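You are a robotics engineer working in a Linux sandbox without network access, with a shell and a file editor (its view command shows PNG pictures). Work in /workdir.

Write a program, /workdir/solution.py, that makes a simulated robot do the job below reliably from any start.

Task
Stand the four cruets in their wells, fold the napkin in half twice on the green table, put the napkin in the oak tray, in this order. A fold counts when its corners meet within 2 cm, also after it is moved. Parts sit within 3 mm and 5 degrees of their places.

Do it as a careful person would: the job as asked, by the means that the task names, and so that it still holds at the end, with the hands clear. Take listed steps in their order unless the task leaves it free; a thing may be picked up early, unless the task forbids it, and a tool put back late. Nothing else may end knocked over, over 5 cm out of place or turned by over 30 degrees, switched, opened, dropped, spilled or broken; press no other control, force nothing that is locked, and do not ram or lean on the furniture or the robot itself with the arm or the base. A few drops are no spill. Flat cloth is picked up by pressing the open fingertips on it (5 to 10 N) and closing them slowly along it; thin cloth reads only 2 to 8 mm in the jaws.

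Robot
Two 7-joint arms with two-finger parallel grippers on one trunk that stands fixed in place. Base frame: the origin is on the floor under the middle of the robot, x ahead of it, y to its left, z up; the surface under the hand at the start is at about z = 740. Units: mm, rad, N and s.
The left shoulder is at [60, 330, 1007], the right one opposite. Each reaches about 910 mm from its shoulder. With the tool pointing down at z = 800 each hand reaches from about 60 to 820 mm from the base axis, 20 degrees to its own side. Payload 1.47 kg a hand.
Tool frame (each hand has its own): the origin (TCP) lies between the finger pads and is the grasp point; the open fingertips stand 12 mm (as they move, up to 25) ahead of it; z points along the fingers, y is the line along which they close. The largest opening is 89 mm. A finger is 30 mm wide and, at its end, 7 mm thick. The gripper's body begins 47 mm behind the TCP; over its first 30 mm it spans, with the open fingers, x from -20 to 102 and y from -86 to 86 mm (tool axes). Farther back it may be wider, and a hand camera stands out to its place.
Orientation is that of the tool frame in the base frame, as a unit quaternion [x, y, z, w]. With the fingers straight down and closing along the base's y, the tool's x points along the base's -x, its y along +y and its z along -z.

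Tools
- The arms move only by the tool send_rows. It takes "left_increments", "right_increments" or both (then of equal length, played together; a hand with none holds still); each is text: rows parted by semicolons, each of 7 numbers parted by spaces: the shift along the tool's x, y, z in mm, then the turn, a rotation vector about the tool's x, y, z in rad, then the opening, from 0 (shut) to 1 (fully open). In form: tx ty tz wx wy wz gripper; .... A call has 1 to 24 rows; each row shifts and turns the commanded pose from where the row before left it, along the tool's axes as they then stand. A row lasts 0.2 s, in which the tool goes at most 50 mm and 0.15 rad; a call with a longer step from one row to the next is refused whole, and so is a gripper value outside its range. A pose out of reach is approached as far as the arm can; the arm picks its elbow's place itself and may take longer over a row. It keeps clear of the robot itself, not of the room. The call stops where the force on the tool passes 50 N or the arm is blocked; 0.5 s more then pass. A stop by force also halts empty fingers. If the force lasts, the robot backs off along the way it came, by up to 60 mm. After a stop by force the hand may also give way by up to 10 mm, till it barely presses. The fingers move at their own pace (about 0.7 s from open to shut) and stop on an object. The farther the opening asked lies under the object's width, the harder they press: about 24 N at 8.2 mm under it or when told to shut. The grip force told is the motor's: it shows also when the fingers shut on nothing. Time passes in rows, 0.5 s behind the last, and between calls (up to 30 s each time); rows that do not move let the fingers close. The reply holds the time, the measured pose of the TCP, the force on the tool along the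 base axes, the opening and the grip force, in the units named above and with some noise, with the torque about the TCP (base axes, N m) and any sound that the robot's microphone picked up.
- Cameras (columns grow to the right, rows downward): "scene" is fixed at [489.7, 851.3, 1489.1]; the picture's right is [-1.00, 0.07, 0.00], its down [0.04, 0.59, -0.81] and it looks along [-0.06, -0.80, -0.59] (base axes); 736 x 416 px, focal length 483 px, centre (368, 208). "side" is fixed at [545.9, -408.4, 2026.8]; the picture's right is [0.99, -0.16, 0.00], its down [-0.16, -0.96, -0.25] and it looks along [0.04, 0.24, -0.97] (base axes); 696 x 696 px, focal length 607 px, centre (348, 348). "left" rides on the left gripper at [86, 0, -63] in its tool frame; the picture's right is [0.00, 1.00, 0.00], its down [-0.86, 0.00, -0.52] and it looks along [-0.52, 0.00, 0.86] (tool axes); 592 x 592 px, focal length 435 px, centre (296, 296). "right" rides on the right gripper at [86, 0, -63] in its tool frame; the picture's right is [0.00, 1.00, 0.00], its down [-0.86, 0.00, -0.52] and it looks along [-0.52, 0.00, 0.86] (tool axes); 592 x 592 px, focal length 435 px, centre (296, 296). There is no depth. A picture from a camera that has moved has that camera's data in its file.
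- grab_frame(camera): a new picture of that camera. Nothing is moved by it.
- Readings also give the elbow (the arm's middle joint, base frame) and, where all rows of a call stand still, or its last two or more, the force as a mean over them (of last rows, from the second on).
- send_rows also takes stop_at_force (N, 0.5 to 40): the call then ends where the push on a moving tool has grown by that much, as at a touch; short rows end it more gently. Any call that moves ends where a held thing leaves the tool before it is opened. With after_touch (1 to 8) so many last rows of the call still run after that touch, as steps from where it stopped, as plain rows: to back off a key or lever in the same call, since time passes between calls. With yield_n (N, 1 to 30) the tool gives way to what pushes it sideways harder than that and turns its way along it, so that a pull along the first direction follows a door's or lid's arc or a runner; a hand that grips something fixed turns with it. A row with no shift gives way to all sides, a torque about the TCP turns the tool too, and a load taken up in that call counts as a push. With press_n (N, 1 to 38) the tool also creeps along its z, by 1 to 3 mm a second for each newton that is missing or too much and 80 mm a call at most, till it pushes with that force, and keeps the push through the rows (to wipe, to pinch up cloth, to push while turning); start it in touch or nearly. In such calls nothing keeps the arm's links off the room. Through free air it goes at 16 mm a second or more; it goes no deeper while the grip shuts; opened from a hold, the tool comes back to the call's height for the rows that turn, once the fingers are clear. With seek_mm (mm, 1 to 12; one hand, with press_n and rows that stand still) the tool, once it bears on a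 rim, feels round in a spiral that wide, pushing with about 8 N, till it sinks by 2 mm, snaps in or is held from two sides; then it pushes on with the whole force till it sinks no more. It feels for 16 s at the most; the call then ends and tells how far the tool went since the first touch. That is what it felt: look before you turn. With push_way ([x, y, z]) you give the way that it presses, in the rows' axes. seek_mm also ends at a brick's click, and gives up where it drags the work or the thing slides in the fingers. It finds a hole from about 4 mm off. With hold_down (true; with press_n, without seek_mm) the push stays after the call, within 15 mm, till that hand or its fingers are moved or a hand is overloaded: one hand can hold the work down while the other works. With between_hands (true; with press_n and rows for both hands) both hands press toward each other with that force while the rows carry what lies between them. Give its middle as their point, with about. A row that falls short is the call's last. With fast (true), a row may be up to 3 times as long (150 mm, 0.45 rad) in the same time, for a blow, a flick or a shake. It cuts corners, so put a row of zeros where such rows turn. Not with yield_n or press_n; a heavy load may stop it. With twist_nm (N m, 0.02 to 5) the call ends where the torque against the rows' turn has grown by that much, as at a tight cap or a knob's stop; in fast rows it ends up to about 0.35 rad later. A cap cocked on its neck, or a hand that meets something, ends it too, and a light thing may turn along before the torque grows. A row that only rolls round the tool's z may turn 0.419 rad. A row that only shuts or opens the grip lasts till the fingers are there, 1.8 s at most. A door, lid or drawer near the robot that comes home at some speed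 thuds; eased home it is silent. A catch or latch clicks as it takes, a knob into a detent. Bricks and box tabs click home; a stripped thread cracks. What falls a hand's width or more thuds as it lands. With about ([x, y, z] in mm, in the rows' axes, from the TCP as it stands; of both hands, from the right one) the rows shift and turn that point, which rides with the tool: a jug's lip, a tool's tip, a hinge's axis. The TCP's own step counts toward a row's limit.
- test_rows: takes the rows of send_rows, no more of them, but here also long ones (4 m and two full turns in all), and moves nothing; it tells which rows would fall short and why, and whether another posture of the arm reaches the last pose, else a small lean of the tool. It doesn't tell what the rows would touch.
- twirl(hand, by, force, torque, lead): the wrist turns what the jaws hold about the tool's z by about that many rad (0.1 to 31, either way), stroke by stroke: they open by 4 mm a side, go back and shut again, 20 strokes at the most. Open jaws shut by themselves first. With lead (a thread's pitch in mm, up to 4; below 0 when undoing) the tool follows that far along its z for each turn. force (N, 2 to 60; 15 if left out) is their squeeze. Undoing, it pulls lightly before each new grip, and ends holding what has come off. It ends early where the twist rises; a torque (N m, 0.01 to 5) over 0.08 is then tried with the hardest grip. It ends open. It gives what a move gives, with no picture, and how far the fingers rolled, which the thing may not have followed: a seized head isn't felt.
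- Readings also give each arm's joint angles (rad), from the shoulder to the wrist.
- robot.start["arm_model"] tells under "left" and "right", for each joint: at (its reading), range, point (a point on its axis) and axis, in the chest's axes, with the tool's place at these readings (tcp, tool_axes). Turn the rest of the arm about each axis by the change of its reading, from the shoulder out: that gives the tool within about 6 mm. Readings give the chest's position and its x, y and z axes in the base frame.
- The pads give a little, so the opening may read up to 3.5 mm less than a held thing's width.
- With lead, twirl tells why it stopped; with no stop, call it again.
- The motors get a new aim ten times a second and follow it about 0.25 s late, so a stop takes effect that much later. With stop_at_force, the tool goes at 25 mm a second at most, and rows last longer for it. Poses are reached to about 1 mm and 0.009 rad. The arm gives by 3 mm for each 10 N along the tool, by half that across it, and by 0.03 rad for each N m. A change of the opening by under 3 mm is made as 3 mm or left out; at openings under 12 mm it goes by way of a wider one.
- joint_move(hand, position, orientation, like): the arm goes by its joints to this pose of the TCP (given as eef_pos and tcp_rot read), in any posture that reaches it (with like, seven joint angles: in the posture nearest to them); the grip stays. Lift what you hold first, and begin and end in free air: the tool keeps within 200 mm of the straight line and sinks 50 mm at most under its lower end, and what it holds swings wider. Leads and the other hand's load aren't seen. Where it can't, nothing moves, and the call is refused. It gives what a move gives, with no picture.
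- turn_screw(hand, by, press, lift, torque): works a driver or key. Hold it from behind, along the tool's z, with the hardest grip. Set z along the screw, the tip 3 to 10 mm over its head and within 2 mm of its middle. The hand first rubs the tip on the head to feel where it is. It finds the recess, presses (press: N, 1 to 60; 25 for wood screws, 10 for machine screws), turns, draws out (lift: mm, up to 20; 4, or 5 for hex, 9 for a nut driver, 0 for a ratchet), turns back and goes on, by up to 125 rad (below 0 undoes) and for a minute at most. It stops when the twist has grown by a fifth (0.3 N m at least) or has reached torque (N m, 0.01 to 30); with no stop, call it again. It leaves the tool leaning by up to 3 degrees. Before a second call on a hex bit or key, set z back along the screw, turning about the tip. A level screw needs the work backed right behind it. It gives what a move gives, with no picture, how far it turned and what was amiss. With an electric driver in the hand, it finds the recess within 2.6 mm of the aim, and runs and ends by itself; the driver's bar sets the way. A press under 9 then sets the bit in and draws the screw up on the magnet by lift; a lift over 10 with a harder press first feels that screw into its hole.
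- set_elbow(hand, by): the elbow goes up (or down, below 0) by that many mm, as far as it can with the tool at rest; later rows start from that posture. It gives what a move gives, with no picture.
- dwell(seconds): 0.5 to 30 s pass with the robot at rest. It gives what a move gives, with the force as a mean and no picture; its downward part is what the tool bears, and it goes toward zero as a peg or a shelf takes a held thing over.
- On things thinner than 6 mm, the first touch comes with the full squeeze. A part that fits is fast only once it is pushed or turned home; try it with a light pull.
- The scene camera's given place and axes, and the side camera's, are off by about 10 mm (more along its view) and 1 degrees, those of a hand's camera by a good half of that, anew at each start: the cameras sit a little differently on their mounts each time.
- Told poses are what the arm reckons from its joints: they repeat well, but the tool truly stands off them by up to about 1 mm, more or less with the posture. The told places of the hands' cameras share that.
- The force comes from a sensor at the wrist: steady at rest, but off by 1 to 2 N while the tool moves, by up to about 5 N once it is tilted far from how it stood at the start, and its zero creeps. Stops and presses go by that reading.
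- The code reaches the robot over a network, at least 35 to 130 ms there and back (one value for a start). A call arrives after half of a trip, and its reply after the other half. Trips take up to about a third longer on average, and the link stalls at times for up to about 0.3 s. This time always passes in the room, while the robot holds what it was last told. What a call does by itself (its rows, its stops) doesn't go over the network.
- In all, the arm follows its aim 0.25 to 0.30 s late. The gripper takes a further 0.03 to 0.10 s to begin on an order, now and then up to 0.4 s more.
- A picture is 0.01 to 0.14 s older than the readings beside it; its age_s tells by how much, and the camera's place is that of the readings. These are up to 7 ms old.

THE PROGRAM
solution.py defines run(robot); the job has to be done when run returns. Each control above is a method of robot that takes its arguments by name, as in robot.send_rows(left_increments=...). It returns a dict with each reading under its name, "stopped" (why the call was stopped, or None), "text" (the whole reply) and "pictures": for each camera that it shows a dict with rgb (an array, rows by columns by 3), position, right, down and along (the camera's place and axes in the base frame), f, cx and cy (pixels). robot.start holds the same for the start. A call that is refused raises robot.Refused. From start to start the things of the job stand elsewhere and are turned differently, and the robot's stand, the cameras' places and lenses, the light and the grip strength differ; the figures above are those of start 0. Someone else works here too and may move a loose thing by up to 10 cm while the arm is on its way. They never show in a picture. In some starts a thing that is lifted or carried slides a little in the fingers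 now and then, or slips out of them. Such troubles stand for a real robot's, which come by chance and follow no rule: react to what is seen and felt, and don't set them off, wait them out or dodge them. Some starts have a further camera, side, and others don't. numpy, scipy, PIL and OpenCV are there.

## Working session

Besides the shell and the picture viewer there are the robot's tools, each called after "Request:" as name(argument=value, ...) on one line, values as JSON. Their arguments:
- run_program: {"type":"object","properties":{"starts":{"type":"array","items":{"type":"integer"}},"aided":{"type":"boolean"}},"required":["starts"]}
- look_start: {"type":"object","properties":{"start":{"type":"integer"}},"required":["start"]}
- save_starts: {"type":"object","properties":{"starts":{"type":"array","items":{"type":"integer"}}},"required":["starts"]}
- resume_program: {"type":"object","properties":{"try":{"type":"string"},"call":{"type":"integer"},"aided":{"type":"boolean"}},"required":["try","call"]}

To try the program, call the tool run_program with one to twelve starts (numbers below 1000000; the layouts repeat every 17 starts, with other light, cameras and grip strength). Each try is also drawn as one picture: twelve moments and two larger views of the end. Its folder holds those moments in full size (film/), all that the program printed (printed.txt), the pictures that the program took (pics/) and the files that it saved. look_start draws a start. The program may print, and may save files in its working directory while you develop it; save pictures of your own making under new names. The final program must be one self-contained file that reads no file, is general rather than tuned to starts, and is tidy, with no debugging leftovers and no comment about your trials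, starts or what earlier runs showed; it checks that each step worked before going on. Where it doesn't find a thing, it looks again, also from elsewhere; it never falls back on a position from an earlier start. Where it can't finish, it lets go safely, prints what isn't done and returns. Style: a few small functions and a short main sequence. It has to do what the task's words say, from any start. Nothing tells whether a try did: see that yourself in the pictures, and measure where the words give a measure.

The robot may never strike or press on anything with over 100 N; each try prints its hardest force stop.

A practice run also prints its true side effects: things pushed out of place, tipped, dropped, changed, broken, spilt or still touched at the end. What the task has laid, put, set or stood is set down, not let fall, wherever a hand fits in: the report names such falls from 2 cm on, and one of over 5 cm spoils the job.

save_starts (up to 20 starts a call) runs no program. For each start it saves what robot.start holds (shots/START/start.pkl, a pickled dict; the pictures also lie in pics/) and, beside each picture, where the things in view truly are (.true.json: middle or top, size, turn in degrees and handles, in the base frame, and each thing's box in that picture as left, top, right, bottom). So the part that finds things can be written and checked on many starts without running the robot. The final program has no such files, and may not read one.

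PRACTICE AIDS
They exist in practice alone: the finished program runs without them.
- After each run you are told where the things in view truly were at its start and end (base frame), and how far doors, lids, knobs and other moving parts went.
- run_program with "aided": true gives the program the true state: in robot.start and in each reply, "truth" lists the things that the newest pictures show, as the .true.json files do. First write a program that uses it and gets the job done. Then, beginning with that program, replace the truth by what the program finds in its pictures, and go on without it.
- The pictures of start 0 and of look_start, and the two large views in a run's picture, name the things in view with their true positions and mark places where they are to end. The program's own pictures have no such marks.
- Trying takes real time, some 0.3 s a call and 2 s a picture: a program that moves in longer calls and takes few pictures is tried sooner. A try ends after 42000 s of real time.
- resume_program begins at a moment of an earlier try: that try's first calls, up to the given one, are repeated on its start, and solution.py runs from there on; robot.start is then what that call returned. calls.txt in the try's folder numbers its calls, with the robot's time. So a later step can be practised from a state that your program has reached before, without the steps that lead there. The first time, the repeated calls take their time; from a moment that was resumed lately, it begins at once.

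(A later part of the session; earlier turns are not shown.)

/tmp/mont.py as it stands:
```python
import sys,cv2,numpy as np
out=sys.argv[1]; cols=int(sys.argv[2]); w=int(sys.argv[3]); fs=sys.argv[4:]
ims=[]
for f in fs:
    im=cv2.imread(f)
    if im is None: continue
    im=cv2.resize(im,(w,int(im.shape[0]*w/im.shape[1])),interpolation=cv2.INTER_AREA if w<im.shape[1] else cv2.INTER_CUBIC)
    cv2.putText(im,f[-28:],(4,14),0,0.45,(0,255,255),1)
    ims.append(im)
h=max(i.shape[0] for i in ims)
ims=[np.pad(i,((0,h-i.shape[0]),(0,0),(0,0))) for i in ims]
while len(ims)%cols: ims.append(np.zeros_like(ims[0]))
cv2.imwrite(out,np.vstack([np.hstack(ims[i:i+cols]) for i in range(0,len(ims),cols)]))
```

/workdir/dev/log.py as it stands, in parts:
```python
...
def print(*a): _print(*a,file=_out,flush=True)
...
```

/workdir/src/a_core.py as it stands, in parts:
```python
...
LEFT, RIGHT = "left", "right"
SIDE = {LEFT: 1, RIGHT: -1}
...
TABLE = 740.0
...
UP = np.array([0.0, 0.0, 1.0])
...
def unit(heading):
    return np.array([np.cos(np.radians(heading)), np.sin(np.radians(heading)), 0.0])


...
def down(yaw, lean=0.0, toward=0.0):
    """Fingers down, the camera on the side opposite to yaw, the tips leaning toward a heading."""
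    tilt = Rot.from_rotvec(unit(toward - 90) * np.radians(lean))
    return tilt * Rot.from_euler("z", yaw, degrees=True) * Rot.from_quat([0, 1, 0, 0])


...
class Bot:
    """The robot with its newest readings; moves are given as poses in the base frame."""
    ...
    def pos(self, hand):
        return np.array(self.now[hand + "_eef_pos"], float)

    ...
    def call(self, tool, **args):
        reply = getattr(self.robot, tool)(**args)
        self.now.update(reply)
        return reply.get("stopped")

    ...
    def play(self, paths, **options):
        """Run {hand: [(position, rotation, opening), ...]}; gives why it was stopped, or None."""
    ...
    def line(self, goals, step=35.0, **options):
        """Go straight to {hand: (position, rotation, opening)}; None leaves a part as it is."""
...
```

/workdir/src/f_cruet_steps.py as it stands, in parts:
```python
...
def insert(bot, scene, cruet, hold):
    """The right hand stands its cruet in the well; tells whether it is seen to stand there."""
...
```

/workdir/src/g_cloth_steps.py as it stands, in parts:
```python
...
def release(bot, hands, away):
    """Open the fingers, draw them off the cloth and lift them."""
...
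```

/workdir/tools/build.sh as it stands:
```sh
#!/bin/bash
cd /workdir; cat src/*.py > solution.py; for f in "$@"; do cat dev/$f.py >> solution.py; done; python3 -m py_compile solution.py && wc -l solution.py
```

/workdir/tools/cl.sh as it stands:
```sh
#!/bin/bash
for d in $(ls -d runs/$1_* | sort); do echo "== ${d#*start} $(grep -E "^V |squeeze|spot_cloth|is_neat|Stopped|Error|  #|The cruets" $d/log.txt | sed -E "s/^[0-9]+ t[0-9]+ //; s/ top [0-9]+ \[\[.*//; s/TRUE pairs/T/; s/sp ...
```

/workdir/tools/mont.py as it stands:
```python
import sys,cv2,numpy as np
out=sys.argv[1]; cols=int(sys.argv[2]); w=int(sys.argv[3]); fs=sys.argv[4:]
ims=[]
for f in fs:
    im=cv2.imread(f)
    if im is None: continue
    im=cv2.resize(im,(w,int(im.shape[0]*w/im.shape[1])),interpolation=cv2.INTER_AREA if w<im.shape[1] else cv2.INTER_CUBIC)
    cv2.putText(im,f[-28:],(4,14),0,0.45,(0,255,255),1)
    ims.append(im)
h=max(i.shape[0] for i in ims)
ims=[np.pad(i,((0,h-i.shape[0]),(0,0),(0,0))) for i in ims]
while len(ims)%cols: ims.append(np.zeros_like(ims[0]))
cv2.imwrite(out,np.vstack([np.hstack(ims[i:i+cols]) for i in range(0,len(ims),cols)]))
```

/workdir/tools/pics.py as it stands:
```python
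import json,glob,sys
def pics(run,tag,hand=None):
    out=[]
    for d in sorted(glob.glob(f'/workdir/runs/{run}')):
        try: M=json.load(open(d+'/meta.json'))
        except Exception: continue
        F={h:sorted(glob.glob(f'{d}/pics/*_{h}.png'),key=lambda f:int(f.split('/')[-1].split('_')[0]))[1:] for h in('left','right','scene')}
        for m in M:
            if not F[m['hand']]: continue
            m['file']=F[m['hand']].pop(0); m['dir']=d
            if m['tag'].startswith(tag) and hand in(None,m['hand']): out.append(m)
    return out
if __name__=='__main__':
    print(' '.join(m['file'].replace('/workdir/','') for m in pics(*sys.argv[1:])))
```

Request:
run_program(starts=[3301,3303,3304,3305,3306,3298,3299,3300,3308,3310,3312,3313], aided=true)

```text
start 3301: the program ran to its end; ended at 396 s after 272 calls; force stops 0; side effects: none; picture: runs/025_start3301/film.png
truly, at the start (base frame, mm): salt shaker middle [350.0, 285.0, 771.0], turned 160.0 degrees; pepper shaker middle [638.0, 226.0, 773.0], turned -82.0 degrees; vinegar cruet middle [701.0, 211.0, 785.0], turned -20.0 degrees; oil cruet middle [471.0, 261.0, 785.0], turned -67.0 degrees; napkin middle [494.0, -27.0, 741.0], its own corners [[690.0, -162.0, 741.0], [627.0, 168.0, 741.0], [298.0, 106.0, 741.0], [356.0, -219.0, 741.0]], 100% lying open; green table top [695.0, -83.0, 740.0], turned 90.0 degrees; oak tray top [474.0, -380.0, 748.0], turned 90.0 degrees; oak tray middle [510.0, -380.0, 752.0], turned -90.0 degrees
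truly, at the end (base frame, mm): salt shaker middle [630.0, -283.0, 779.0], turned 155.0 degrees; pepper shaker middle [631.0, -337.0, 781.0], turned -97.0 degrees; vinegar cruet middle [631.0, -399.0, 793.0], turned -35.0 degrees; oil cruet middle [632.0, -467.0, 793.0], turned -78.0 degrees; napkin middle [474.0, -377.0, 750.0], its own corners [[397.0, -295.0, 749.0], [397.0, -294.0, 750.0], [395.0, -293.0, 751.0], [395.0, -297.0, 749.0]], 26% lying open; green table top [695.0, -83.0, 740.0], turned 90.0 degrees; oak tray top [474.0, -380.0, 748.0], turned 90.0 degrees; oak tray middle [510.0, -380.0, 752.0], turned -90.0 degrees; tray leaflet middle [867.0, -306.0, 873.0], turned -92.0 degrees

start 3303: the program ran to its end; ended at 400 s after 267 calls; force stops 0; side effects: none; picture: runs/025_start3303/film.png
truly, at the start (base frame, mm): salt shaker middle [573.0, 268.0, 771.0], turned 22.0 degrees; pepper shaker middle [443.0, 366.0, 773.0], turned 58.0 degrees; vinegar cruet middle [382.0, 187.0, 785.0], turned 175.0 degrees; oil cruet middle [310.0, 232.0, 785.0], turned -35.0 degrees; napkin middle [445.0, -18.0, 741.0], its own corners [[636.0, -160.0, 741.0], [586.0, 172.0, 741.0], [254.0, 122.0, 741.0], [300.0, -206.0, 741.0]], 100% lying open; green table top [595.0, -83.0, 740.0], turned 90.0 degrees; oak tray top [374.0, -380.0, 748.0], turned 90.0 degrees; oak tray middle [410.0, -380.0, 752.0], turned -90.0 degrees; tray leaflet middle [770.0, -247.0, 873.0], turned -98.0 degrees
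truly, at the end (base frame, mm): salt shaker middle [531.0, -283.0, 779.0], turned 2.0 degrees; pepper shaker middle [530.0, -338.0, 781.0], turned 29.0 degrees; vinegar cruet middle [530.0, -400.0, 793.0], turned 147.0 degrees; oil cruet middle [530.0, -466.0, 793.0], turned -39.0 degrees; napkin middle [372.0, -384.0, 750.0], its own corners [[296.0, -301.0, 749.0], [294.0, -301.0, 750.0], [292.0, -301.0, 751.0], [294.0, -305.0, 749.0]], 25% lying open; green table top [595.0, -83.0, 740.0], turned 90.0 degrees; oak tray top [374.0, -380.0, 748.0], turned 90.0 degrees; oak tray middle [410.0, -380.0, 752.0], turned -90.0 degrees; tray leaflet middle [770.0, -247.0, 873.0], turned -98.0 degrees

start 3304: the program ran to its end; ended at 472 s after 341 calls; force stops 0; side effects: none; picture: runs/025_start3304/film.png
truly, at the start (base frame, mm): salt shaker middle [663.0, 227.0, 771.0], turned 57.0 degrees; pepper shaker middle [487.0, 255.0, 773.0], turned 172.0 degrees; vinegar cruet middle [361.0, 366.0, 785.0], turned -7.0 degrees; oil cruet middle [251.0, 401.0, 785.0], turned -129.0 degrees; napkin middle [408.0, 55.0, 741.0], its own corners [[592.0, -96.0, 741.0], [558.0, 238.0, 741.0], [224.0, 204.0, 741.0], [254.0, -125.0, 741.0]], 100% lying open; green table top [595.0, -33.0, 740.0], turned 90.0 degrees; oak tray top [374.0, -330.0, 748.0], turned 90.0 degrees; oak tray middle [410.0, -330.0, 752.0], turned -90.0 degrees; tray leaflet middle [780.0, -297.0, 873.0], turned -95.0 degrees
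truly, at the end (base frame, mm): salt shaker middle [530.0, -233.0, 779.0], turned 34.0 degrees; pepper shaker middle [530.0, -288.0, 781.0], turned 166.0 degrees; vinegar cruet middle [530.0, -350.0, 793.0], turned -33.0 degrees; oil cruet middle [531.0, -417.0, 793.0], turned -168.0 degrees; napkin middle [375.0, -327.0, 750.0], its own corners [[299.0, -243.0, 749.0], [298.0, -242.0, 750.0], [296.0, -242.0, 751.0], [299.0, -246.0, 749.0]], 26% lying open; green table top [595.0, -33.0, 740.0], turned 90.0 degrees; oak tray top [374.0, -330.0, 748.0], turned 90.0 degrees; oak tray middle [410.0, -330.0, 752.0], turned -90.0 degrees; tray leaflet middle [780.0, -297.0, 873.0], turned -95.0 degrees

start 3305: the program ran to its end; ended at 395 s after 261 calls; force stops 0; side effects: none; picture: runs/025_start3305/film.png
truly, at the start (base frame, mm): salt shaker middle [503.0, 254.0, 771.0], turned 40.0 degrees; pepper shaker middle [486.0, 147.0, 773.0], turned 158.0 degrees; vinegar cruet middle [672.0, 227.0, 785.0], turned -104.0 degrees; oil cruet middle [411.0, 114.0, 785.0], turned 61.0 degrees; napkin middle [595.0, -68.0, 741.0], its own corners [[786.0, -210.0, 741.0], [736.0, 123.0, 741.0], [404.0, 72.0, 741.0], [450.0, -255.0, 741.0]], 100% lying open; green table top [745.0, -133.0, 740.0], turned 90.0 degrees; oak tray top [524.0, -430.0, 748.0], turned 90.0 degrees; oak tray middle [560.0, -430.0, 752.0], turned -90.0 degrees
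truly, at the end (base frame, mm): salt shaker middle [680.0, -334.0, 779.0], turned 34.0 degrees; pepper shaker middle [680.0, -388.0, 781.0], turned -147.0 degrees; vinegar cruet middle [679.0, -449.0, 793.0], turned -106.0 degrees; oil cruet middle [679.0, -516.0, 793.0], turned 56.0 degrees; napkin middle [525.0, -432.0, 751.0], its own corners [[456.0, -343.0, 749.0], [453.0, -342.0, 750.0], [451.0, -341.0, 751.0], [452.0, -350.0, 749.0]], 26% lying open; green table top [745.0, -133.0, 740.0], turned 90.0 degrees; oak tray top [524.0, -430.0, 748.0], turned 90.0 degrees; oak tray middle [560.0, -430.0, 752.0], turned -90.0 degrees; tray leaflet middle [917.0, -282.0, 873.0], turned -94.0 degrees

start 3306: the program ran to its end; ended at 433 s after 301 calls; force stops 0; side effects: none; picture: runs/025_start3306/film.png
truly, at the start (base frame, mm): salt shaker middle [315.0, 330.0, 771.0], turned -113.0 degrees; pepper shaker middle [484.0, 406.0, 773.0], turned 5.0 degrees; vinegar cruet middle [437.0, 273.0, 785.0], turned 61.0 degrees; oil cruet middle [549.0, 379.0, 785.0], turned -164.0 degrees; napkin middle [428.0, 4.0, 741.0], its own corners [[613.0, -146.0, 741.0], [577.0, 188.0, 741.0], [243.0, 152.0, 741.0], [275.0, -177.0, 741.0]], 100% lying open; green table top [595.0, -33.0, 740.0], turned 90.0 degrees; oak tray top [374.0, -330.0, 748.0], turned 90.0 degrees; oak tray middle [410.0, -330.0, 752.0], turned -90.0 degrees; tray leaflet middle [802.0, -276.0, 873.0], turned -79.0 degrees
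truly, at the end (base frame, mm): salt shaker middle [530.0, -232.0, 779.0], turned -116.0 degrees; pepper shaker middle [530.0, -288.0, 781.0], turned -17.0 degrees; vinegar cruet middle [531.0, -348.0, 793.0], turned 47.0 degrees; oil cruet middle [530.0, -417.0, 793.0], turned 168.0 degrees; napkin middle [377.0, -327.0, 750.0], its own corners [[303.0, -242.0, 749.0], [301.0, -241.0, 750.0], [300.0, -241.0, 751.0], [301.0, -246.0, 749.0]], 26% lying open; green table top [595.0, -33.0, 740.0], turned 90.0 degrees; oak tray top [374.0, -330.0, 748.0], turned 90.0 degrees; oak tray middle [410.0, -330.0, 752.0], turned -90.0 degrees; tray leaflet middle [802.0, -276.0, 873.0], turned -79.0 degrees

start 3298: the program ran to its end; ended at 421 s after 301 calls; force stops 0; side effects: none; picture: runs/025_start3298/film.png
truly, at the start (base frame, mm): salt shaker middle [670.0, 241.0, 771.0], turned 95.0 degrees; pepper shaker middle [401.0, 217.0, 773.0], turned 11.0 degrees; vinegar cruet middle [487.0, 240.0, 785.0], turned -128.0 degrees; oil cruet middle [587.0, 194.0, 785.0], turned 138.0 degrees; napkin middle [531.0, -85.0, 741.0], its own corners [[723.0, -226.0, 741.0], [671.0, 106.0, 741.0], [339.0, 54.0, 741.0], [387.0, -273.0, 741.0]], 100% lying open; green table top [695.0, -133.0, 740.0], turned 90.0 degrees; oak tray top [474.0, -430.0, 748.0], turned 90.0 degrees; oak tray middle [510.0, -430.0, 752.0], turned -90.0 degrees
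truly, at the end (base frame, mm): salt shaker middle [630.0, -331.0, 779.0], turned 115.0 degrees; pepper shaker middle [630.0, -388.0, 781.0], turned 55.0 degrees; vinegar cruet middle [630.0, -449.0, 793.0], turned -140.0 degrees; oil cruet middle [631.0, -518.0, 793.0], turned 124.0 degrees; napkin middle [474.0, -428.0, 750.0], its own corners [[398.0, -344.0, 749.0], [396.0, -344.0, 750.0], [395.0, -344.0, 751.0], [397.0, -347.0, 749.0]], 26% lying open; green table top [695.0, -133.0, 740.0], turned 90.0 degrees; oak tray top [474.0, -430.0, 748.0], turned 90.0 degrees; oak tray middle [510.0, -430.0, 752.0], turned -90.0 degrees; tray leaflet middle [906.0, -317.0, 873.0], turned -104.0 degrees

start 3299: the program ran to its end; ended at 397 s after 260 calls; force stops 0; side effects: none; picture: runs/025_start3299/film.png
truly, at the start (base frame, mm): salt shaker middle [371.0, 152.0, 771.0], turned -142.0 degrees; pepper shaker middle [664.0, 115.0, 773.0], turned 132.0 degrees; vinegar cruet middle [674.0, 187.0, 785.0], turned 78.0 degrees; oil cruet middle [439.0, 161.0, 785.0], turned 8.0 degrees; napkin middle [467.0, -134.0, 741.0], its own corners [[650.0, -287.0, 741.0], [619.0, 48.0, 741.0], [284.0, 17.0, 741.0], [312.0, -313.0, 741.0]], 100% lying open; green table top [645.0, -183.0, 740.0], turned 90.0 degrees; oak tray top [424.0, -480.0, 748.0], turned 90.0 degrees; oak tray middle [460.0, -480.0, 752.0], turned -90.0 degrees
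truly, at the end (base frame, mm): salt shaker middle [580.0, -383.0, 779.0], turned 122.0 degrees; pepper shaker middle [581.0, -438.0, 781.0], turned 127.0 degrees; vinegar cruet middle [580.0, -499.0, 793.0], turned 55.0 degrees; oil cruet middle [581.0, -566.0, 793.0], turned 6.0 degrees; napkin middle [425.0, -477.0, 750.0], its own corners [[349.0, -394.0, 750.0], [347.0, -393.0, 751.0], [346.0, -393.0, 752.0], [349.0, -396.0, 749.0]], 26% lying open; green table top [645.0, -183.0, 740.0], turned 90.0 degrees; oak tray top [424.0, -480.0, 748.0], turned 90.0 degrees; oak tray middle [460.0, -480.0, 752.0], turned -90.0 degrees; tray leaflet middle [832.0, -409.0, 873.0], turned -76.0 degrees

start 3300: the program ran to its end; ended at 532 s after 333 calls; force stops 0; side effects: none; picture: runs/025_start3300/film.png
truly, at the start (base frame, mm): salt shaker middle [296.0, 328.0, 771.0], turned -48.0 degrees; pepper shaker middle [296.0, 390.0, 773.0], turned -177.0 degrees; vinegar cruet middle [480.0, 376.0, 785.0], turned 64.0 degrees; oil cruet middle [706.0, 302.0, 785.0], turned 84.0 degrees; napkin middle [445.0, 82.0, 741.0], its own corners [[636.0, -60.0, 741.0], [586.0, 273.0, 741.0], [254.0, 222.0, 741.0], [300.0, -105.0, 741.0]], 100% lying open; green table top [595.0, 17.0, 740.0], turned 90.0 degrees; oak tray top [374.0, -280.0, 748.0], turned 90.0 degrees; oak tray middle [410.0, -280.0, 752.0], turned -90.0 degrees; tray leaflet middle [816.0, -183.0, 873.0], turned -99.0 degrees
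truly, at the end (base frame, mm): salt shaker middle [530.0, -183.0, 779.0], turned -83.0 degrees; pepper shaker middle [531.0, -238.0, 781.0], turned 160.0 degrees; vinegar cruet middle [531.0, -298.0, 793.0], turned 35.0 degrees; oil cruet middle [531.0, -366.0, 793.0], turned 58.0 degrees; napkin middle [532.0, 83.0, 747.0], its own corners [[531.0, 207.0, 741.0], [589.0, 206.0, 748.0], [400.0, 112.0, 741.0], [428.0, 147.0, 741.0]], 31% lying open; green table top [595.0, 17.0, 740.0], turned 90.0 degrees; oak tray top [374.0, -280.0, 748.0], turned 90.0 degrees

start 3308: the program ran to its end; ended at 409 s after 268 calls; force stops 0; side effects: none; picture: runs/025_start3308/film.png
truly, at the start (base frame, mm): salt shaker middle [468.0, 98.0, 772.0], turned -145.0 degrees; pepper shaker middle [372.0, 79.0, 774.0], turned -16.0 degrees; vinegar cruet middle [440.0, 207.0, 785.0], turned 92.0 degrees; oil cruet middle [516.0, 232.0, 785.0], turned -21.0 degrees; napkin middle [410.0, -77.0, 742.0], its own corners [[610.0, -204.0, 741.0], [540.0, 114.0, 741.0], [213.0, 50.0, 741.0], [278.0, -273.0, 741.0]], 98% lying open; green table top [595.0, -183.0, 740.0], turned 90.0 degrees; oak tray top [374.0, -480.0, 748.0], turned 90.0 degrees; oak tray middle [410.0, -480.0, 752.0], turned -90.0 degrees
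truly, at the end (base frame, mm): salt shaker middle [528.0, -385.0, 779.0], turned -112.0 degrees; pepper shaker middle [525.0, -440.0, 781.0], turned -17.0 degrees; vinegar cruet middle [524.0, -501.0, 793.0], turned 8.0 degrees; oil cruet middle [523.0, -571.0, 793.0], turned -29.0 degrees; napkin middle [368.0, -479.0, 750.0], its own corners [[293.0, -395.0, 749.0], [290.0, -394.0, 751.0], [289.0, -394.0, 752.0], [292.0, -398.0, 749.0]], 26% lying open; green table top [595.0, -183.0, 740.0], turned 90.0 degrees; oak tray top [369.0, -480.0, 748.0], turned 89.0 degrees

start 3310: the program ran to its end; ended at 444 s after 277 calls; force stops 0; side effects: none; picture: runs/025_start3310/film.png
truly, at the start (base frame, mm): salt shaker middle [403.0, 198.0, 771.0], turned -10.0 degrees; pepper shaker middle [772.0, 210.0, 773.0], turned -160.0 degrees; vinegar cruet middle [435.0, 279.0, 785.0], turned -93.0 degrees; oil cruet middle [553.0, 280.0, 785.0], turned 90.0 degrees; napkin middle [595.0, -18.0, 741.0], its own corners [[786.0, -160.0, 741.0], [736.0, 173.0, 741.0], [404.0, 122.0, 741.0], [450.0, -205.0, 741.0]], 100% lying open; green table top [745.0, -83.0, 740.0], turned 90.0 degrees; oak tray top [524.0, -380.0, 748.0], turned 90.0 degrees; oak tray middle [560.0, -380.0, 752.0], turned -90.0 degrees
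truly, at the end (base frame, mm): salt shaker middle [680.0, -282.0, 779.0], turned -14.0 degrees; pepper shaker middle [681.0, -337.0, 781.0], turned -160.0 degrees; vinegar cruet middle [680.0, -398.0, 793.0], turned -102.0 degrees; oil cruet middle [680.0, -466.0, 793.0], turned 79.0 degrees; napkin middle [523.0, -377.0, 750.0], its own corners [[446.0, -295.0, 749.0], [443.0, -295.0, 750.0], [442.0, -295.0, 751.0], [445.0, -297.0, 749.0]], 26% lying open; green table top [745.0, -83.0, 740.0], turned 90.0 degrees; oak tray top [524.0, -380.0, 748.0], turned 90.0 degrees; oak tray middle [560.0, -380.0, 752.0], turned -90.0 degrees; tray leaflet middle [935.0, -325.0, 873.0], turned -95.0 degrees

start 3312: the program ran to its end; ended at 434 s after 293 calls; force stops 0; side effects: none; picture: runs/025_start3312/film.png
truly, at the start (base frame, mm): salt shaker middle [550.0, 281.0, 771.0], turned -129.0 degrees; pepper shaker middle [653.0, 342.0, 773.0], turned 91.0 degrees; vinegar cruet middle [408.0, 330.0, 785.0], turned 123.0 degrees; oil cruet middle [737.0, 279.0, 785.0], turned -90.0 degrees; napkin middle [521.0, 6.0, 741.0], its own corners [[701.0, -150.0, 741.0], [675.0, 186.0, 741.0], [341.0, 160.0, 741.0], [363.0, -171.0, 741.0]], 100% lying open; green table top [695.0, -33.0, 740.0], turned 90.0 degrees; oak tray top [474.0, -330.0, 748.0], turned 90.0 degrees; oak tray middle [510.0, -330.0, 752.0], turned -90.0 degrees
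truly, at the end (base frame, mm): salt shaker middle [631.0, -234.0, 779.0], turned -144.0 degrees; pepper shaker middle [630.0, -289.0, 781.0], turned 69.0 degrees; vinegar cruet middle [630.0, -349.0, 793.0], turned 107.0 degrees; oil cruet middle [630.0, -418.0, 793.0], turned -106.0 degrees; napkin middle [479.0, -328.0, 751.0], its own corners [[408.0, -240.0, 749.0], [407.0, -239.0, 750.0], [405.0, -239.0, 751.0], [404.0, -248.0, 749.0]], 25% lying open; green table top [695.0, -33.0, 740.0], turned 90.0 degrees; oak tray top [474.0, -330.0, 748.0], turned 90.0 degrees; oak tray middle [510.0, -330.0, 752.0], turned -90.0 degrees; tray leaflet middle [840.0, -302.0, 873.0], turned -93.0 degrees

start 3313: the program ran to its end; ended at 406 s after 271 calls; force stops 0; side effects: none; picture: runs/025_start3313/film.png
truly, at the start (base frame, mm): salt shaker middle [736.0, 235.0, 771.0], turned -85.0 degrees; pepper shaker middle [496.0, 252.0, 773.0], turned -148.0 degrees; vinegar cruet middle [276.0, 271.0, 785.0], turned 28.0 degrees; oil cruet middle [433.0, 206.0, 785.0], turned -1.0 degrees; napkin middle [419.0, -33.0, 741.0], its own corners [[617.0, -167.0, 741.0], [552.0, 164.0, 741.0], [223.0, 98.0, 741.0], [283.0, -227.0, 741.0]], 100% lying open; green table top [595.0, -83.0, 740.0], turned 90.0 degrees; oak tray top [374.0, -380.0, 748.0], turned 90.0 degrees; oak tray middle [410.0, -380.0, 752.0], turned -90.0 degrees; tray leaflet middle [796.0, -339.0, 873.0], turned -75.0 degrees
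truly, at the end (base frame, mm): salt shaker middle [530.0, -282.0, 779.0], turned -107.0 degrees; pepper shaker middle [530.0, -338.0, 781.0], turned -165.0 degrees; vinegar cruet middle [529.0, -398.0, 793.0], turned 28.0 degrees; oil cruet middle [530.0, -468.0, 793.0], turned 5.0 degrees; napkin middle [374.0, -376.0, 750.0], its own corners [[298.0, -292.0, 749.0], [295.0, -293.0, 750.0], [293.0, -294.0, 751.0], [296.0, -298.0, 749.0]], 26% lying open; green table top [595.0, -83.0, 740.0], turned 90.0 degrees; oak tray top [374.0, -380.0, 748.0], turned 90.0 degrees; oak tray middle [410.0, -380.0, 752.0], turned -90.0 degrees; tray leaflet middle [796.0, -339.0, 873.0], turned -75.0 degrees
```

```bash
cd /workdir; tools/cl.sh 025 90 | cut -c1-900; for d in runs/025_*; do echo "== ${d#*start} $(grep -E "False|None" $d/log.txt | cut -c1-110 | tr '\n' ';' | cut -c1-600)"; done
```

```text
== 3298 [325 336 331 340.] 0.90 T 339 336 all 475; 1.9 1.9;[337 167 337 169.] 0.95 T 1 3 all 338;ok; 3.3 4.4;[170 168 170 167.] 0.94 T 12 1 all 12;ok; 3.7;[175 172 176 164.] 0.94 T 3 1 all 4;The cruets stand in their wells and the folded napkin lies in the tray.;
== 3299 [328 338 331 341.] 0.90 T 339 336 all 476; 2.0 2.0;[339 167 337 169.] 0.94 T 2 3 all 338;ok; 3.2 3.6;[169 169 170 167.] 0.95 T 12 2 all 13;ok; 3.6;[175 172 174 164.] 0.93 T 2 1 all 5;The cruets stand in their wells and the folded napkin lies in the tray.;
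== 3300   # 6 11.8 ['find_tray'] ['the right forearm leant on something, up to 5 N'] ;  # 7 13.7 ['find_tray'] ['the right forearm leant on something, up to 5 N'] ;[331 335 331 340.] 0.91 T 339 337 all 476; 2.0 2.0;[340 173 337 175.] 0.77 T 23 72 all 361;ok; 2.0 3.7;[313 176 360 181.] 0.70 T 23 78 all 348; 3.7 2.7;[315 185 333 173.] 0.53 T 28 105 all 339; 3.1 2.7;[316 192 331 172.] 0.42 T 40 133 all 333; 3.1 4.4;[175 174 159 157.] 0.23 T 119 211 all 211;is_neat False;Stopped: the corners of the second fold do not meet Not done: fold it in half again; put i;
== 3301 [327 335 332 339.] 0.90 T 339 336 all 475; 2.1 2.1;[336 166 339 168.] 0.93 T 2 3 all 338;ok; 2.7 5.1;[169 168 170 167.] 0.97 T 7 2 all 10;ok; 3.6;[174 171 174 163.] 0.93 T 3 2 all 4;The cruets stand in their wells and the folded napkin lies in the tray.;
== 3303 [327 337 331 340.] 0.89 T 339 336 all 475; 2.0 2.0;[337 167 338 169.] 0.99 T 2 2 all 338;ok; 3.1 3.9;[169 168 170 168.] 0.97 T 9 2 all 10;ok; 7.6;[175 173 175 165.] 0.93 T 4 2 all 5;The cruets stand in their wells and the folded napkin lies in the tray.;
== 3304 [326 337 332 341.] 0.88 T 339 336 all 475; 2.0 2.0;[338 168 338 169.] 0.91 T 1 2 all 338;ok; 3.2 3.6;[169 169 171 168.] 0.97 T 11 2 all 11;ok; 3.6;[176 173 175 164.] 0.93 T 3 2 all 5;The cruets stand in their wells and the folded napkin lies in the tray.;
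== 3305 [326 336 333 340.] 0.91 T 339 336 all 475; 2.0 2.0;[338 166 339 169.] 0.96 T 1 1 all 337;ok; 3.6 3.6;[170 175 173 167.] 0.93 T 18 4 all 18;ok; 4.0;[175 172 179 168.] 0.97 T 8 2 all 9;The cruets stand in their wells and the folded napkin lies in the tray.;
== 3306 [328 336 332 341.] 0.93 T 339 336 all 475; 2.0 2.0;[338 168 338 169.] 0.94 T 1 2 all 338;ok; 2.8 5.2;[170 168 172 166.] 0.97 T 13 4 all 16;ok; 3.6;[175 172 176 164.] 0.93 T 4 1 all 5;The cruets stand in their wells and the folded napkin lies in the tray.;
== 3308   # 98 150.5 ['sink'] ['the right tool went since the first touch: [-7.1, 0.6, -0.4]'] ;[328 337 332 340.] 0.92 T 339 335 all 474; 2.0 2.0;[338 167 337 169.] 0.95 T 3 4 all 339;ok; 2.6 4.0;[169 168 170 168.] 0.97 T 13 2 all 14;ok; 6.3;Stopped: the tray is not to be seen Not done: put it in the tray.;
== 3310 [332 337 325 340.] 0.90 T 339 336 all 475; 1.9 1.9;[337 168 337 168.] 0.93 T 1 3 all 338;ok; 3.3 3.3;[169 168 170 167.] 0.96 T 10 2 all 11;ok; 3.7;[175 173 173 164.] 0.94 T 2 1 all 4;The cruets stand in their wells and the folded napkin lies in the tray.;
== 3312 [326 337 332 340.] 0.90 T 339 335 all 475; 1.9 1.9;[337 166 339 171.] 0.97 T 2 2 all 339;ok; 2.8 4.0;[170 167 171 168.] 0.97 T 13 3 all 15;ok; 3.1;[174 171 177 164.] 0.94 T 9 2 all 10;The cruets stand in their wells and the folded napkin lies in the tray.;
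== 3313   # 193 REFUSED joint_move it found no way there; nothing moved;[327 337 332 340.] 0.88 T 339 336 all 475; 2.1 2.1;[337 167 339 169.] 0.97 T 2 2 all 339;ok; 3.6 3.6;[171 171 172 166.] 0.95 T 14 8 all 14;ok; 3.3;[175 173 175 165.] 0.97 T 6 2 all 6;The cruets stand in their wells and the folded napkin lies in the tray.;
== 3298 73 t99 secure False 28.1 28.1 [ 630.9 -170.4  829.9] [ 631. -171.  766.] 1;76 t104 insert sal False [  1. 162.   2.] 1;
== 3299 
== 3300 86 t122 approach pep left False [267.6 347.8 740. ] [266. 342. 740.] 1;90 t125 approach pep left False [245.1 313.6 740. ] [245. 311. 740.] 0;329 t528 is_neat False;
== 3301 
== 3303 156 t207 approach oil right False None [407.  239.  739.8] 0;161 t218 spot_fallen oil None [407.  239.  739.8] 0;
== 3304 64 t88 secure False 27.5 21.0 [512.3  99.3 815.9] [512.  99. 751.] 1;67 t92 insert sal False [-18. 332. -13.] 1;81 t105 secure False 27.5 28.1 [530.1 -70.  829.7] [530. -69. 761.] 1;84 t110 insert sal False [  0. 164.  -3.] 1;95 t121 secure False 27.5 0.2 [531.  -69.6 815.3] [530. -69. 741.] 1;98 t125 insert sal False [  0. 164. -23.] 1;
== 3305 176 t229 sink False hold [-0.7 -0.6 51.6] z 4.4 xy [-0.2 -0.9] el [332.0, -284.0, 1120.0];
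== 3306 
== 3308 83 t116 sink False hold [ 0.9 -0.7 47.3] z 16.8 xy [0.8 0.1] el [216.0, -240.1, 1243.9];90 t124 sink False hold [ 0.9 -0.9 49.9] z 15.6 xy [ 0.3 -0.7] el [214.8, -243.1, 1246.2];
== 3310 
== 3312 
== 3313 
```

View /workdir/runs/025_start3300/film.png

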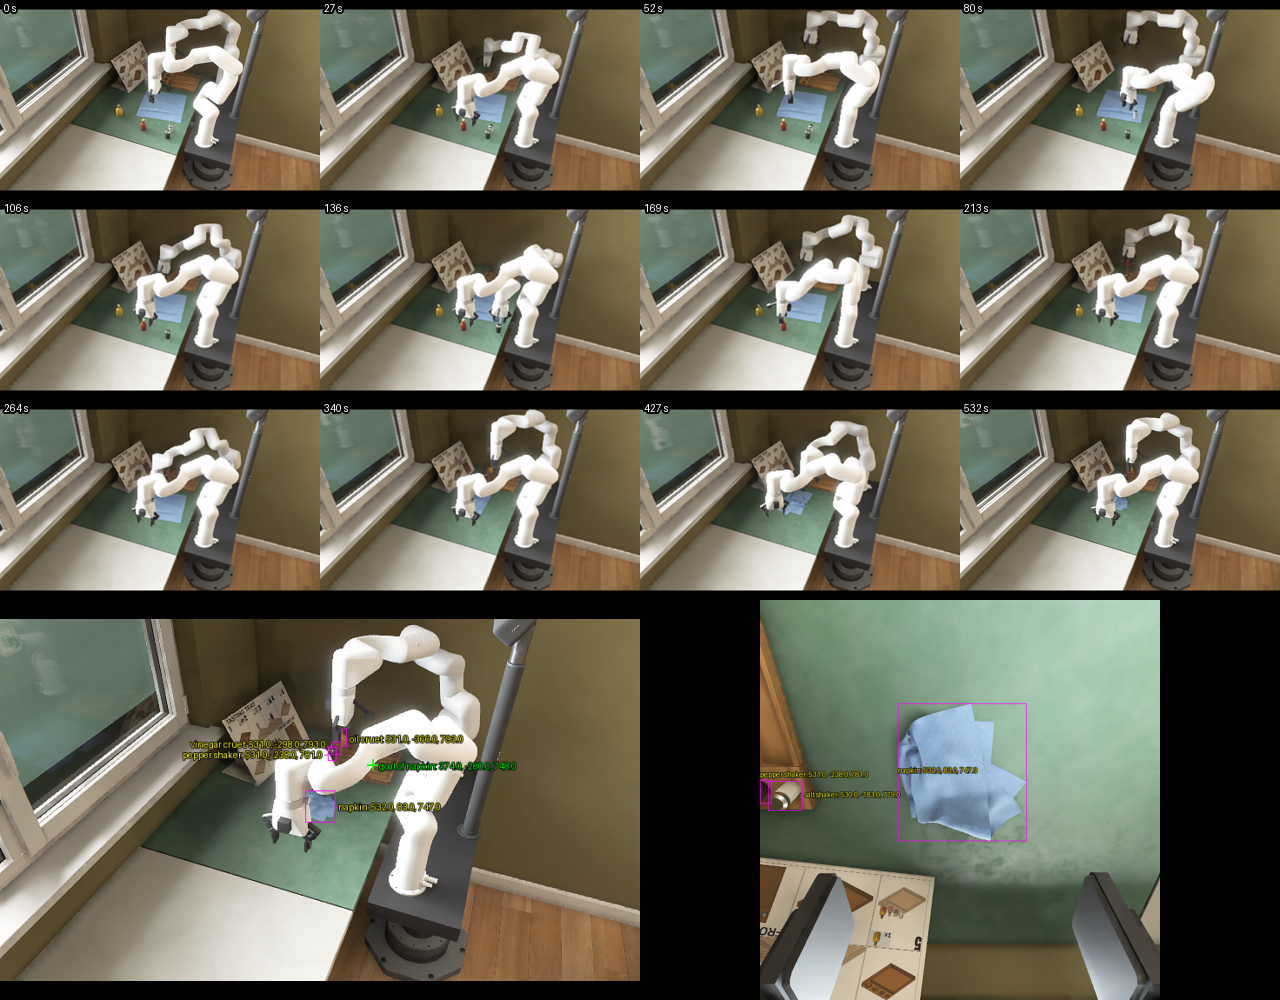

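```bash
cd /workdir; d=runs/025_start3300; head -9 $d/all.txt | cut -c1-200; grep -E "lay_strip|pinch|'lay'|release" $d/all.txt | head -16 | sed -E 's/ q \[[^]]*\]//g' | cut -c1-260; grep spot_cloth $d/log.txt | head -3 | cut -c1-260; python3 - <<'E'
import sys; sys.path.insert(0,'/workdir/tools')
from pics import pics
for m in pics('025_start3300','fold'): print(m['call'],m['tag'],m['pos'],m['file'].split('/')[-1])
E
```

```text
1 3.5 ['find_tray'] joint_move l [388.4, 469.5, 1039.9] F [0.1, -0.1, 0.1] gap 88.7 0.0 el [12, 266, 1294] q [-0.7, -0.4, 0.3, 2.2, 0.1, 1.3, 0.3]
2 7.1 ['find_tray'] joint_move l [379.9, 560.0, 1020.4] F [0.3, -0.1, 0.1] gap 88.7 0.0 el [31, 315, 1303] q [-0.6, -0.3, -0.1, 2.2, -0.0, 1.2, -2.2]
3 8.3 ['find_tray'] joint_move r [463.7, -118.5, 1038.0] F [0.0, -0.1, 0.0] gap 88.7 0.1 el [88, -322, 1302] q [0.8, -0.1, -0.3, 1.9, -0.0, 1.3, -2.3]
4 9.5 ['find_tray'] joint_move r [472.5, -146.4, 1048.2] F [-0.3, 0.1, 0.1] gap 88.7 0.1 el [91, -338, 1303] q [1.1, -0.1, -0.6, 1.9, -0.1, 1.3, -2.0]
5 10.8 ['find_tray'] joint_move r [481.7, -174.3, 1058.5] F [0.0, 0.1, 0.0] gap 88.7 0.0 el [102, -369, 1299] q [1.5, -0.2, -1.0, 1.9, -0.2, 1.4, -1.7]
6 11.8 ['find_tray'] joint_move r [490.4, -201.4, 1069.5] F [0.4, 0.3, -0.1] gap 88.7 0.1 el [98, -368, 1299] q [1.4, -0.2, -1.0, 1.9, -0.2, 1.4, -1.4]
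7 13.7 ['find_tray'] joint_move r [500.3, -230.5, 1079.9] F [0.1, -0.2, 0.0] gap 88.7 0.0 el [76, -227, 1285] q [1.9, 0.4, -1.9, 1.8, 0.4, 1.5, -1.6]
9 15.3 ['measure_tray'] joint_move r [532.7, -254.7, 930.0] F [0.4, 0.0, 0.0] gap 88.7 0.1 el [121, -204, 1269] q [1.5, 0.4, -1.5, 2.0, 0.5, 1.1, -1.8]
10 16.1 ['measure_tray'] send_rows r [532.4, -253.8, 929.9] F [0.1, 0.0, -0.1] gap 88.7 0.1 el [122, -206, 1270] q [1.5, 0.4, -1.5, 2.0, 0.5, 1.1, -1.8]
223 292.3 ['lay_strip'] joint_move r [382.6, 9.7, 1017.1] F [-0.2, 0.4, 0.0] gap 88.4 0.0 el [93, -301, 1300]
224 294.0 ['lay_strip'] joint_move r [464.8, -59.2, 914.9] F [-0.6, 0.3, 0.5] gap 88.4 0.0 el [131, -283, 1291]
225 295.4 ['lay_strip'] joint_move l [403.0, 390.3, 966.7] F [0.1, -0.4, 0.2] gap 72.1 0.1 el [-7, 317, 1297]
226 297.6 ['lay_strip'] joint_move l [425.2, 222.2, 915.4] F [0.2, 0.0, 0.2] gap 72.1 0.0 el [43, 334, 1303]
227 300.0 ['pinch'] send_rows l [425.3, 220.5, 803.8] F [-0.1, -0.5, 0.3] gap 45.9 0.0 el [115, 313, 1298] r [464.5, -59.4, 803.9] F [-0.4, 0.6, 0.7] gap 46.2 0.1 el [175, -254, 1270]
228 301.0 ['pinch'] send_rows l [426.5, 220.7, 767.4] F [0.2, -0.4, 0.2] gap 45.9 0.1 el [146, 304, 1291] r [464.8, -59.5, 767.2] F [-0.6, 0.3, 0.2] gap 46.9 0.2 el [192, -243, 1259]
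229 302.2 ['pinch'] send_rows l [427.2, 220.3, 764.6] F [-1.4, 0.4, 9.2] gap 46.2 1.2 el [150, 303, 1290] r [465.9, -59.0, 764.3] F [-1.7, -0.4, 7.5] gap 46.9 1.0 el [195, -240, 1256]
230 321.2 ['pinch'] send_rows l [426.8, 220.5, 766.3] F [0.1, -0.9, 6.1] gap 5.4 4.2 el [147, 305, 1291] r [466.2, -58.5, 765.8] F [-0.4, 0.8, 6.4] gap 2.0 27.6 el [194, -242, 1258]
232 324.9 ['lay'] send_rows l [426.7, 220.1, 939.0] F [0.4, -0.1, 0.0] gap 2.0 28.0 el [35, 336, 1304] r [464.7, -59.7, 938.7] F [-0.5, 0.1, 0.3] gap 2.0 28.0 el [125, -288, 1294]
233 326.7 ['lay'] send_rows l [335.1, 194.2, 941.5] F [0.1, -0.9, 0.3] gap 2.0 28.0 el [-42, 364, 1285] r [335.0, -95.6, 939.2] F [-0.5, 0.7, 0.0] gap 2.0 28.1 el [17, -352, 1300]
234 330.1 ['lay'] send_rows l [580.9, 194.2, 771.7] F [-0.5, -0.2, 0.8] gap 2.0 27.8 el [303, 276, 1170] r [581.7, -94.6, 773.6] F [-0.8, 0.6, 0.8] gap 2.0 28.2 el [307, -235, 1141]
235 331.4 ['release'] send_rows l [580.8, 194.0, 775.4] F [-0.2, -0.5, 0.9] gap 24.1 0.1 el [302, 277, 1171] r [581.9, -94.5, 776.9] F [-0.5, 0.5, 0.3] gap 24.1 0.1 el [307, -235, 1143]
236 332.6 ['release'] send_rows l [615.6, 194.0, 834.9] F [0.3, -0.2, 0.3] gap 24.1 0.0 el [314, 279, 1154] r [616.1, -93.9, 836.7] F [-0.5, 0.4, 0.3] gap 24.1 0.0 el [324, -236, 1109]
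237 334.2 ['release'] send_rows l [615.6, 193.4, 915.1] F [-0.4, -0.2, 0.2] gap 88.7 0.2 el [213, 290, 1259] r [616.1, -93.9, 914.8] F [-0.8, 1.0, 0.1] gap 88.7 0.0 el [228, -253, 1239]
248 353.1 ['pinch'] send_rows l [576.1, 47.3, 806.1] F [0.2, 0.0, 0.5] gap 47.9 0.1 el [321, 373, 1144] r [430.5, 51.2, 806.9] F [-0.3, 0.5, -0.1] gap 49.0 0.0 el [182, -237, 1261]
249 354.1 ['pinch'] send_rows l [575.2, 48.9, 767.7] F [0.3, -0.9, 0.6] gap 47.9 0.0 el [327, 371, 1130] r [431.0, 52.4, 769.4] F [-0.2, 0.7, 0.1] gap 49.0 0.1 el [198, -222, 1246]
222 t290 spot_cloth [[637, -60], [588, 267], [256, 223], [299, -106]] [331. 335. 331. 340.] 0.91 TRUE pairs 339 337 all 476 top 748 [[636, -60], [586, 273], [253, 222], [300, -105]]
241 t340 spot_cloth [[591, -120], [596, 220], [424, 219], [416, -119]] [340. 173. 337. 175.] 0.77 TRUE pairs 23 72 all 361 top 769 [[427, -97], [489, 235], [419, 219], [419, -119]]
264 t388 spot_cloth [[595, -106], [598, 207], [430, 261], [414, -99]] [313. 176. 360. 181.] 0.70 TRUE pairs 23 78 all 348 top 760 [[437, -93], [501, 238], [427, 212], [415, -99]]
222 fold_once/find_napkin [301.9, 79.2, 1119.5] 255_right.png
241 fold_once/is_neat/find_napkin [374.4, 50.4, 1119.7] 277_right.png
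264 fold_again/find_napkin [376.6, 49.9, 1120.4] 302_right.png
285 fold_again/find_napkin [378.6, 65.7, 1120.7] 325_right.png
306 fold_again/find_napkin [381.2, 67.6, 1120.0] 347_right.png
329 fold_again/is_neat/find_napkin [389.6, 99.4, 1120.3] 372_right.png
```

```bash
cd /workdir; p=runs/025_start3300/pics; python3 tools/mont.py /tmp/m.png 3 520 $p/255_right.png $p/277_right.png $p/302_right.png; grep -E "^(230|231|232|233|234|235) " runs/025_start3300/all.txt | sed -E 's/ q \[[^]]*\]//g; s/ el \[[^]]*\]//g' | cut -c1-200;  for s in 3298 3299 3301 3303 3304 3305 3306 3308 3310 3312 3313; do grep -E "'pinch'" runs/025_start$s/all.txt | sed -n 4p | sed -E 's/ q \[[^]]*\]//g; s/ el \[[^]]*\]//g' | cut -c1-200; done; ls runs/025_start3300/film
```

```text
230 321.2 ['pinch'] send_rows l [426.8, 220.5, 766.3] F [0.1, -0.9, 6.1] gap 5.4 4.2 r [466.2, -58.5, 765.8] F [-0.4, 0.8, 6.4] gap 2.0 27.6
231 323.0 ['squeeze'] send_rows l [426.7, 220.4, 766.7] F [-0.2, -0.3, 1.1] gap 2.0 27.9
232 324.9 ['lay'] send_rows l [426.7, 220.1, 939.0] F [0.4, -0.1, 0.0] gap 2.0 28.0 r [464.7, -59.7, 938.7] F [-0.5, 0.1, 0.3] gap 2.0 28.0
233 326.7 ['lay'] send_rows l [335.1, 194.2, 941.5] F [0.1, -0.9, 0.3] gap 2.0 28.0 r [335.0, -95.6, 939.2] F [-0.5, 0.7, 0.0] gap 2.0 28.1
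234 330.1 ['lay'] send_rows l [580.9, 194.2, 771.7] F [-0.5, -0.2, 0.8] gap 2.0 27.8 r [581.7, -94.6, 773.6] F [-0.8, 0.6, 0.8] gap 2.0 28.2
235 331.4 ['release'] send_rows l [580.8, 194.0, 775.4] F [-0.2, -0.5, 0.9] gap 24.1 0.1 r [581.9, -94.5, 776.9] F [-0.5, 0.5, 0.3] gap 24.1 0.1
241 312.1 ['pinch'] send_rows l [511.8, 49.3, 766.0] F [-1.6, -0.5, 6.3] gap 2.2 6.4 r [552.4, -226.8, 766.2] F [-1.0, 0.4, 6.4] gap 2.2 4.8
199 278.8 ['pinch'] send_rows l [458.5, 4.0, 765.9] F [-1.0, -0.3, 5.2] gap 2.0 28.0 r [481.3, -275.2, 766.0] F [-0.6, 0.4, 4.9] gap 2.0 27.6
215 298.0 ['pinch'] send_rows l [469.3, 109.2, 765.9] F [-0.2, 0.1, 5.4] gap 2.1 28.6 r [520.1, -166.0, 765.9] F [-0.8, 0.1, 6.8] gap 2.1 28.2
207 287.0 ['pinch'] send_rows l [425.9, 118.4, 766.3] F [0.2, 0.0, 5.6] gap 2.0 28.0 r [466.5, -159.2, 765.9] F [-1.3, 0.0, 5.9] gap 2.0 28.0
280 358.3 ['pinch'] send_rows l [397.1, 192.3, 765.8] F [-1.7, 0.3, 7.6] gap 2.0 27.9 r [422.8, -86.2, 766.3] F [-1.1, -0.1, 5.4] gap 2.0 27.5
202 276.4 ['pinch'] send_rows l [573.6, 68.0, 766.1] F [0.5, -0.2, 5.6] gap 2.0 27.4 r [612.4, -210.4, 763.8] F [-0.3, -0.9, 7.1] gap 2.0 28.0
241 333.6 ['pinch'] send_rows l [416.6, 140.2, 766.0] F [0.0, 0.0, 6.2] gap 2.0 26.9 r [442.5, -138.7, 765.9] F [1.0, 0.8, 4.6] gap 2.0 27.1
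195 285.5 ['pinch'] send_rows l [382.5, 60.2, 765.8] F [-0.6, -0.1, 5.0] gap 2.0 27.6 r [440.6, -213.5, 765.5] F [-1.0, 0.0, 5.8] gap 2.0 27.8
218 326.8 ['pinch'] send_rows l [577.7, 119.9, 764.6] F [-0.6, 0.1, 5.8] gap 1.9 28.3 r [617.1, -157.1, 765.8] F [0.5, -0.5, 5.2] gap 1.9 28.1
234 315.8 ['pinch'] send_rows l [512.3, 143.2, 766.0] F [0.2, 0.1, 6.0] gap 1.9 27.6 r [531.8, -136.8, 765.8] F [0.3, 0.5, 6.2] gap 1.9 27.6
207 289.1 ['pinch'] send_rows l [395.3, 103.1, 765.3] F [0.9, 0.3, 5.9] gap 2.1 27.5 r [446.9, -172.6, 765.6] F [0.1, 0.6, 5.5] gap 2.1 28.2
00_0s.png
01_27s.png
02_52s.png
03_80s.png
04_106s.png
05_136s.png
06_169s.png
07_213s.png
08_264s.png
09_340s.png
10_427s.png
11_532s.png
```

View /tmp/m.png

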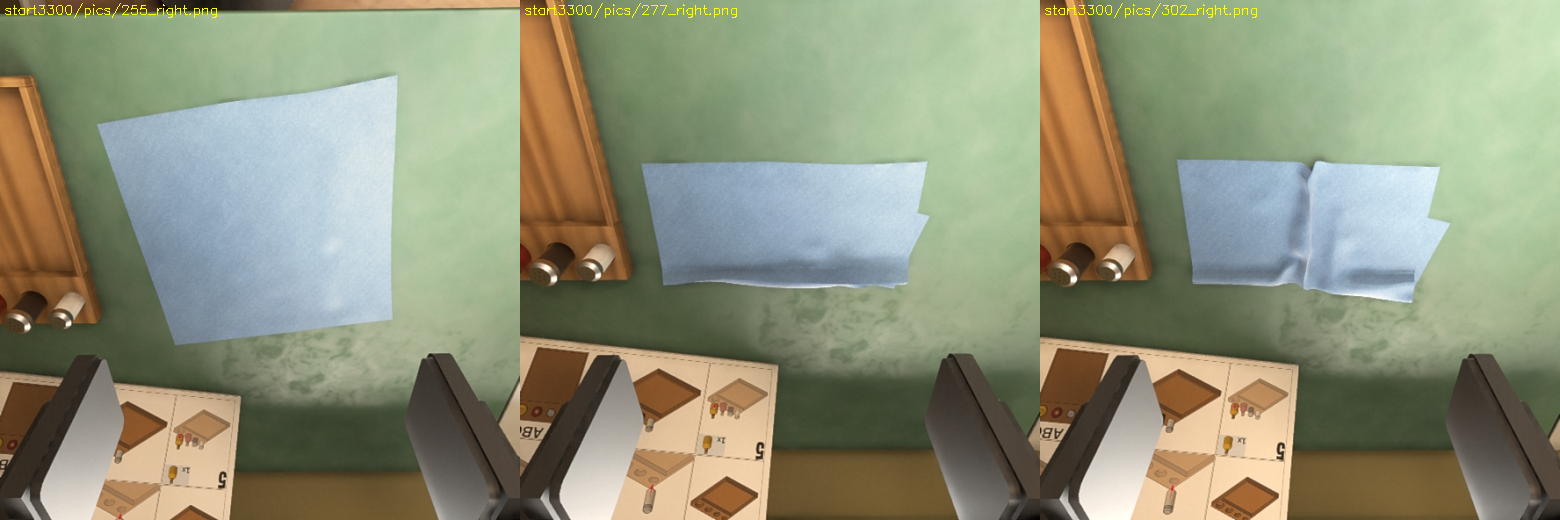

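```bash
cd /workdir; d=runs/025_start3300; sed -n 226,240p $d/calls.txt | cut -c1-150; ls $d/pics | sed -n '/^25[0-9]/p;/^26[0-9]/p;/^27[0-9]/p' | tr '\n' ' '; ls $d; ls dev
```

```text
226 297.6 s joint_move
227 300.0 s send_rows
228 301.0 s send_rows
229 302.2 s send_rows
230 321.2 s send_rows
231 323.0 s send_rows
232 324.9 s send_rows
233 326.7 s send_rows
234 330.1 s send_rows
235 331.4 s send_rows
236 332.6 s send_rows
237 334.2 s send_rows
238 336.3 s joint_move
239 337.9 s joint_move
240 339.9 s joint_move
250_right.json 250_right.png 255_right.json 255_right.png 277_right.json 277_right.png all.txt
calls.txt
film
film.png
log.txt
meta.json
pics
printed.txt
solution.py
base.py
c1.py
clear.py
e1.py
e10.py
e11.py
e12.py
e13.py
e14.py
e15.py
e16.py
e2.py
e3.py
e4.py
e5.py
e6.py
e7.py
e8.py
e9.py
kin.py
lib.py
log.py
t_bad.py
t_cal.py
t_col.py
t_det.py
t_det2.py
t_end.py
t_fall.py
t_fall2.py
t_hand.py
t_hold.py
t_in.py
t_in2.py
t_left.py
t_miss.py
t_nap.py
t_nap0.py
t_ov.py
t_ov2.py
t_ov3.py
t_post.py
t_prof.py
t_prof2.py
t_prof3.py
t_take.py
t_tuck.py
wellfit.py
```

```bash
cd /workdir; cat > dev/e17.py <<'E'


def snap(bot,name):
    bot.call('grab_frame',camera='scene'); cv2.imwrite(name+'.png',np.asarray(bot.now['pictures']['scene']['rgb'])[...,::-1])
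    t=K.get('napkin'); print(name,bot.now['time_s'],np.round(t['own_corners']).astype(int).tolist() if t else None,bot.pos(LEFT),bot.pos(RIGHT))
def _run(robot):
    bot=Bot(robot); bot.asked={LEFT:0,RIGHT:0}; print([k for k in robot.start])
    crease=np.array([570,50,TABLE]); ends={h:crease+[0,145*SIDE[h],0] for h in SIDE}; rots={LEFT:down(90),RIGHT:down(-90)}; heading=0; lean=25
    paths = {hand: [] for hand in ends}
    for t in np.linspace(0, 1, 13):
        ahead, height = (np.interp(t, [0, 0.4, 0.92, 1], way) for way in ([-235, -135, -14, 0], [162, 140, 15, 10]))
        trailing = Rot.from_rotvec(unit(heading + 90) * np.radians(lean * max(0, t - 0.3) / 0.7))
        for hand, end in ends.items():
            rot = trailing * rots[hand]
            paths[hand].append((end + unit(heading) * ahead + UP * height - rot.apply([0, 0, 25]), rot, 0))
    snap(bot,'a0')
    bot.line({hand: (bot.pos(hand) + UP * 176, None, None) for hand in ends}, step=30); snap(bot,'a1')
    bot.line({hand: (path[0][0] + UP * 14, path[0][1], None) for hand, path in paths.items()}, step=30); snap(bot,'a2')
    for i,(a,b) in enumerate(((0,2),(2,4),(4,6),(6,8),(8,10),(10,13))):
        bot.play({h:p[a:b] for h,p in paths.items()}); snap(bot,'b%d'%i)
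    release(bot, ends, UP * 60 + unit(heading) * 35); snap(bot,'c')
E
tools/build.sh log e17
```

```text
1229 solution.py
```

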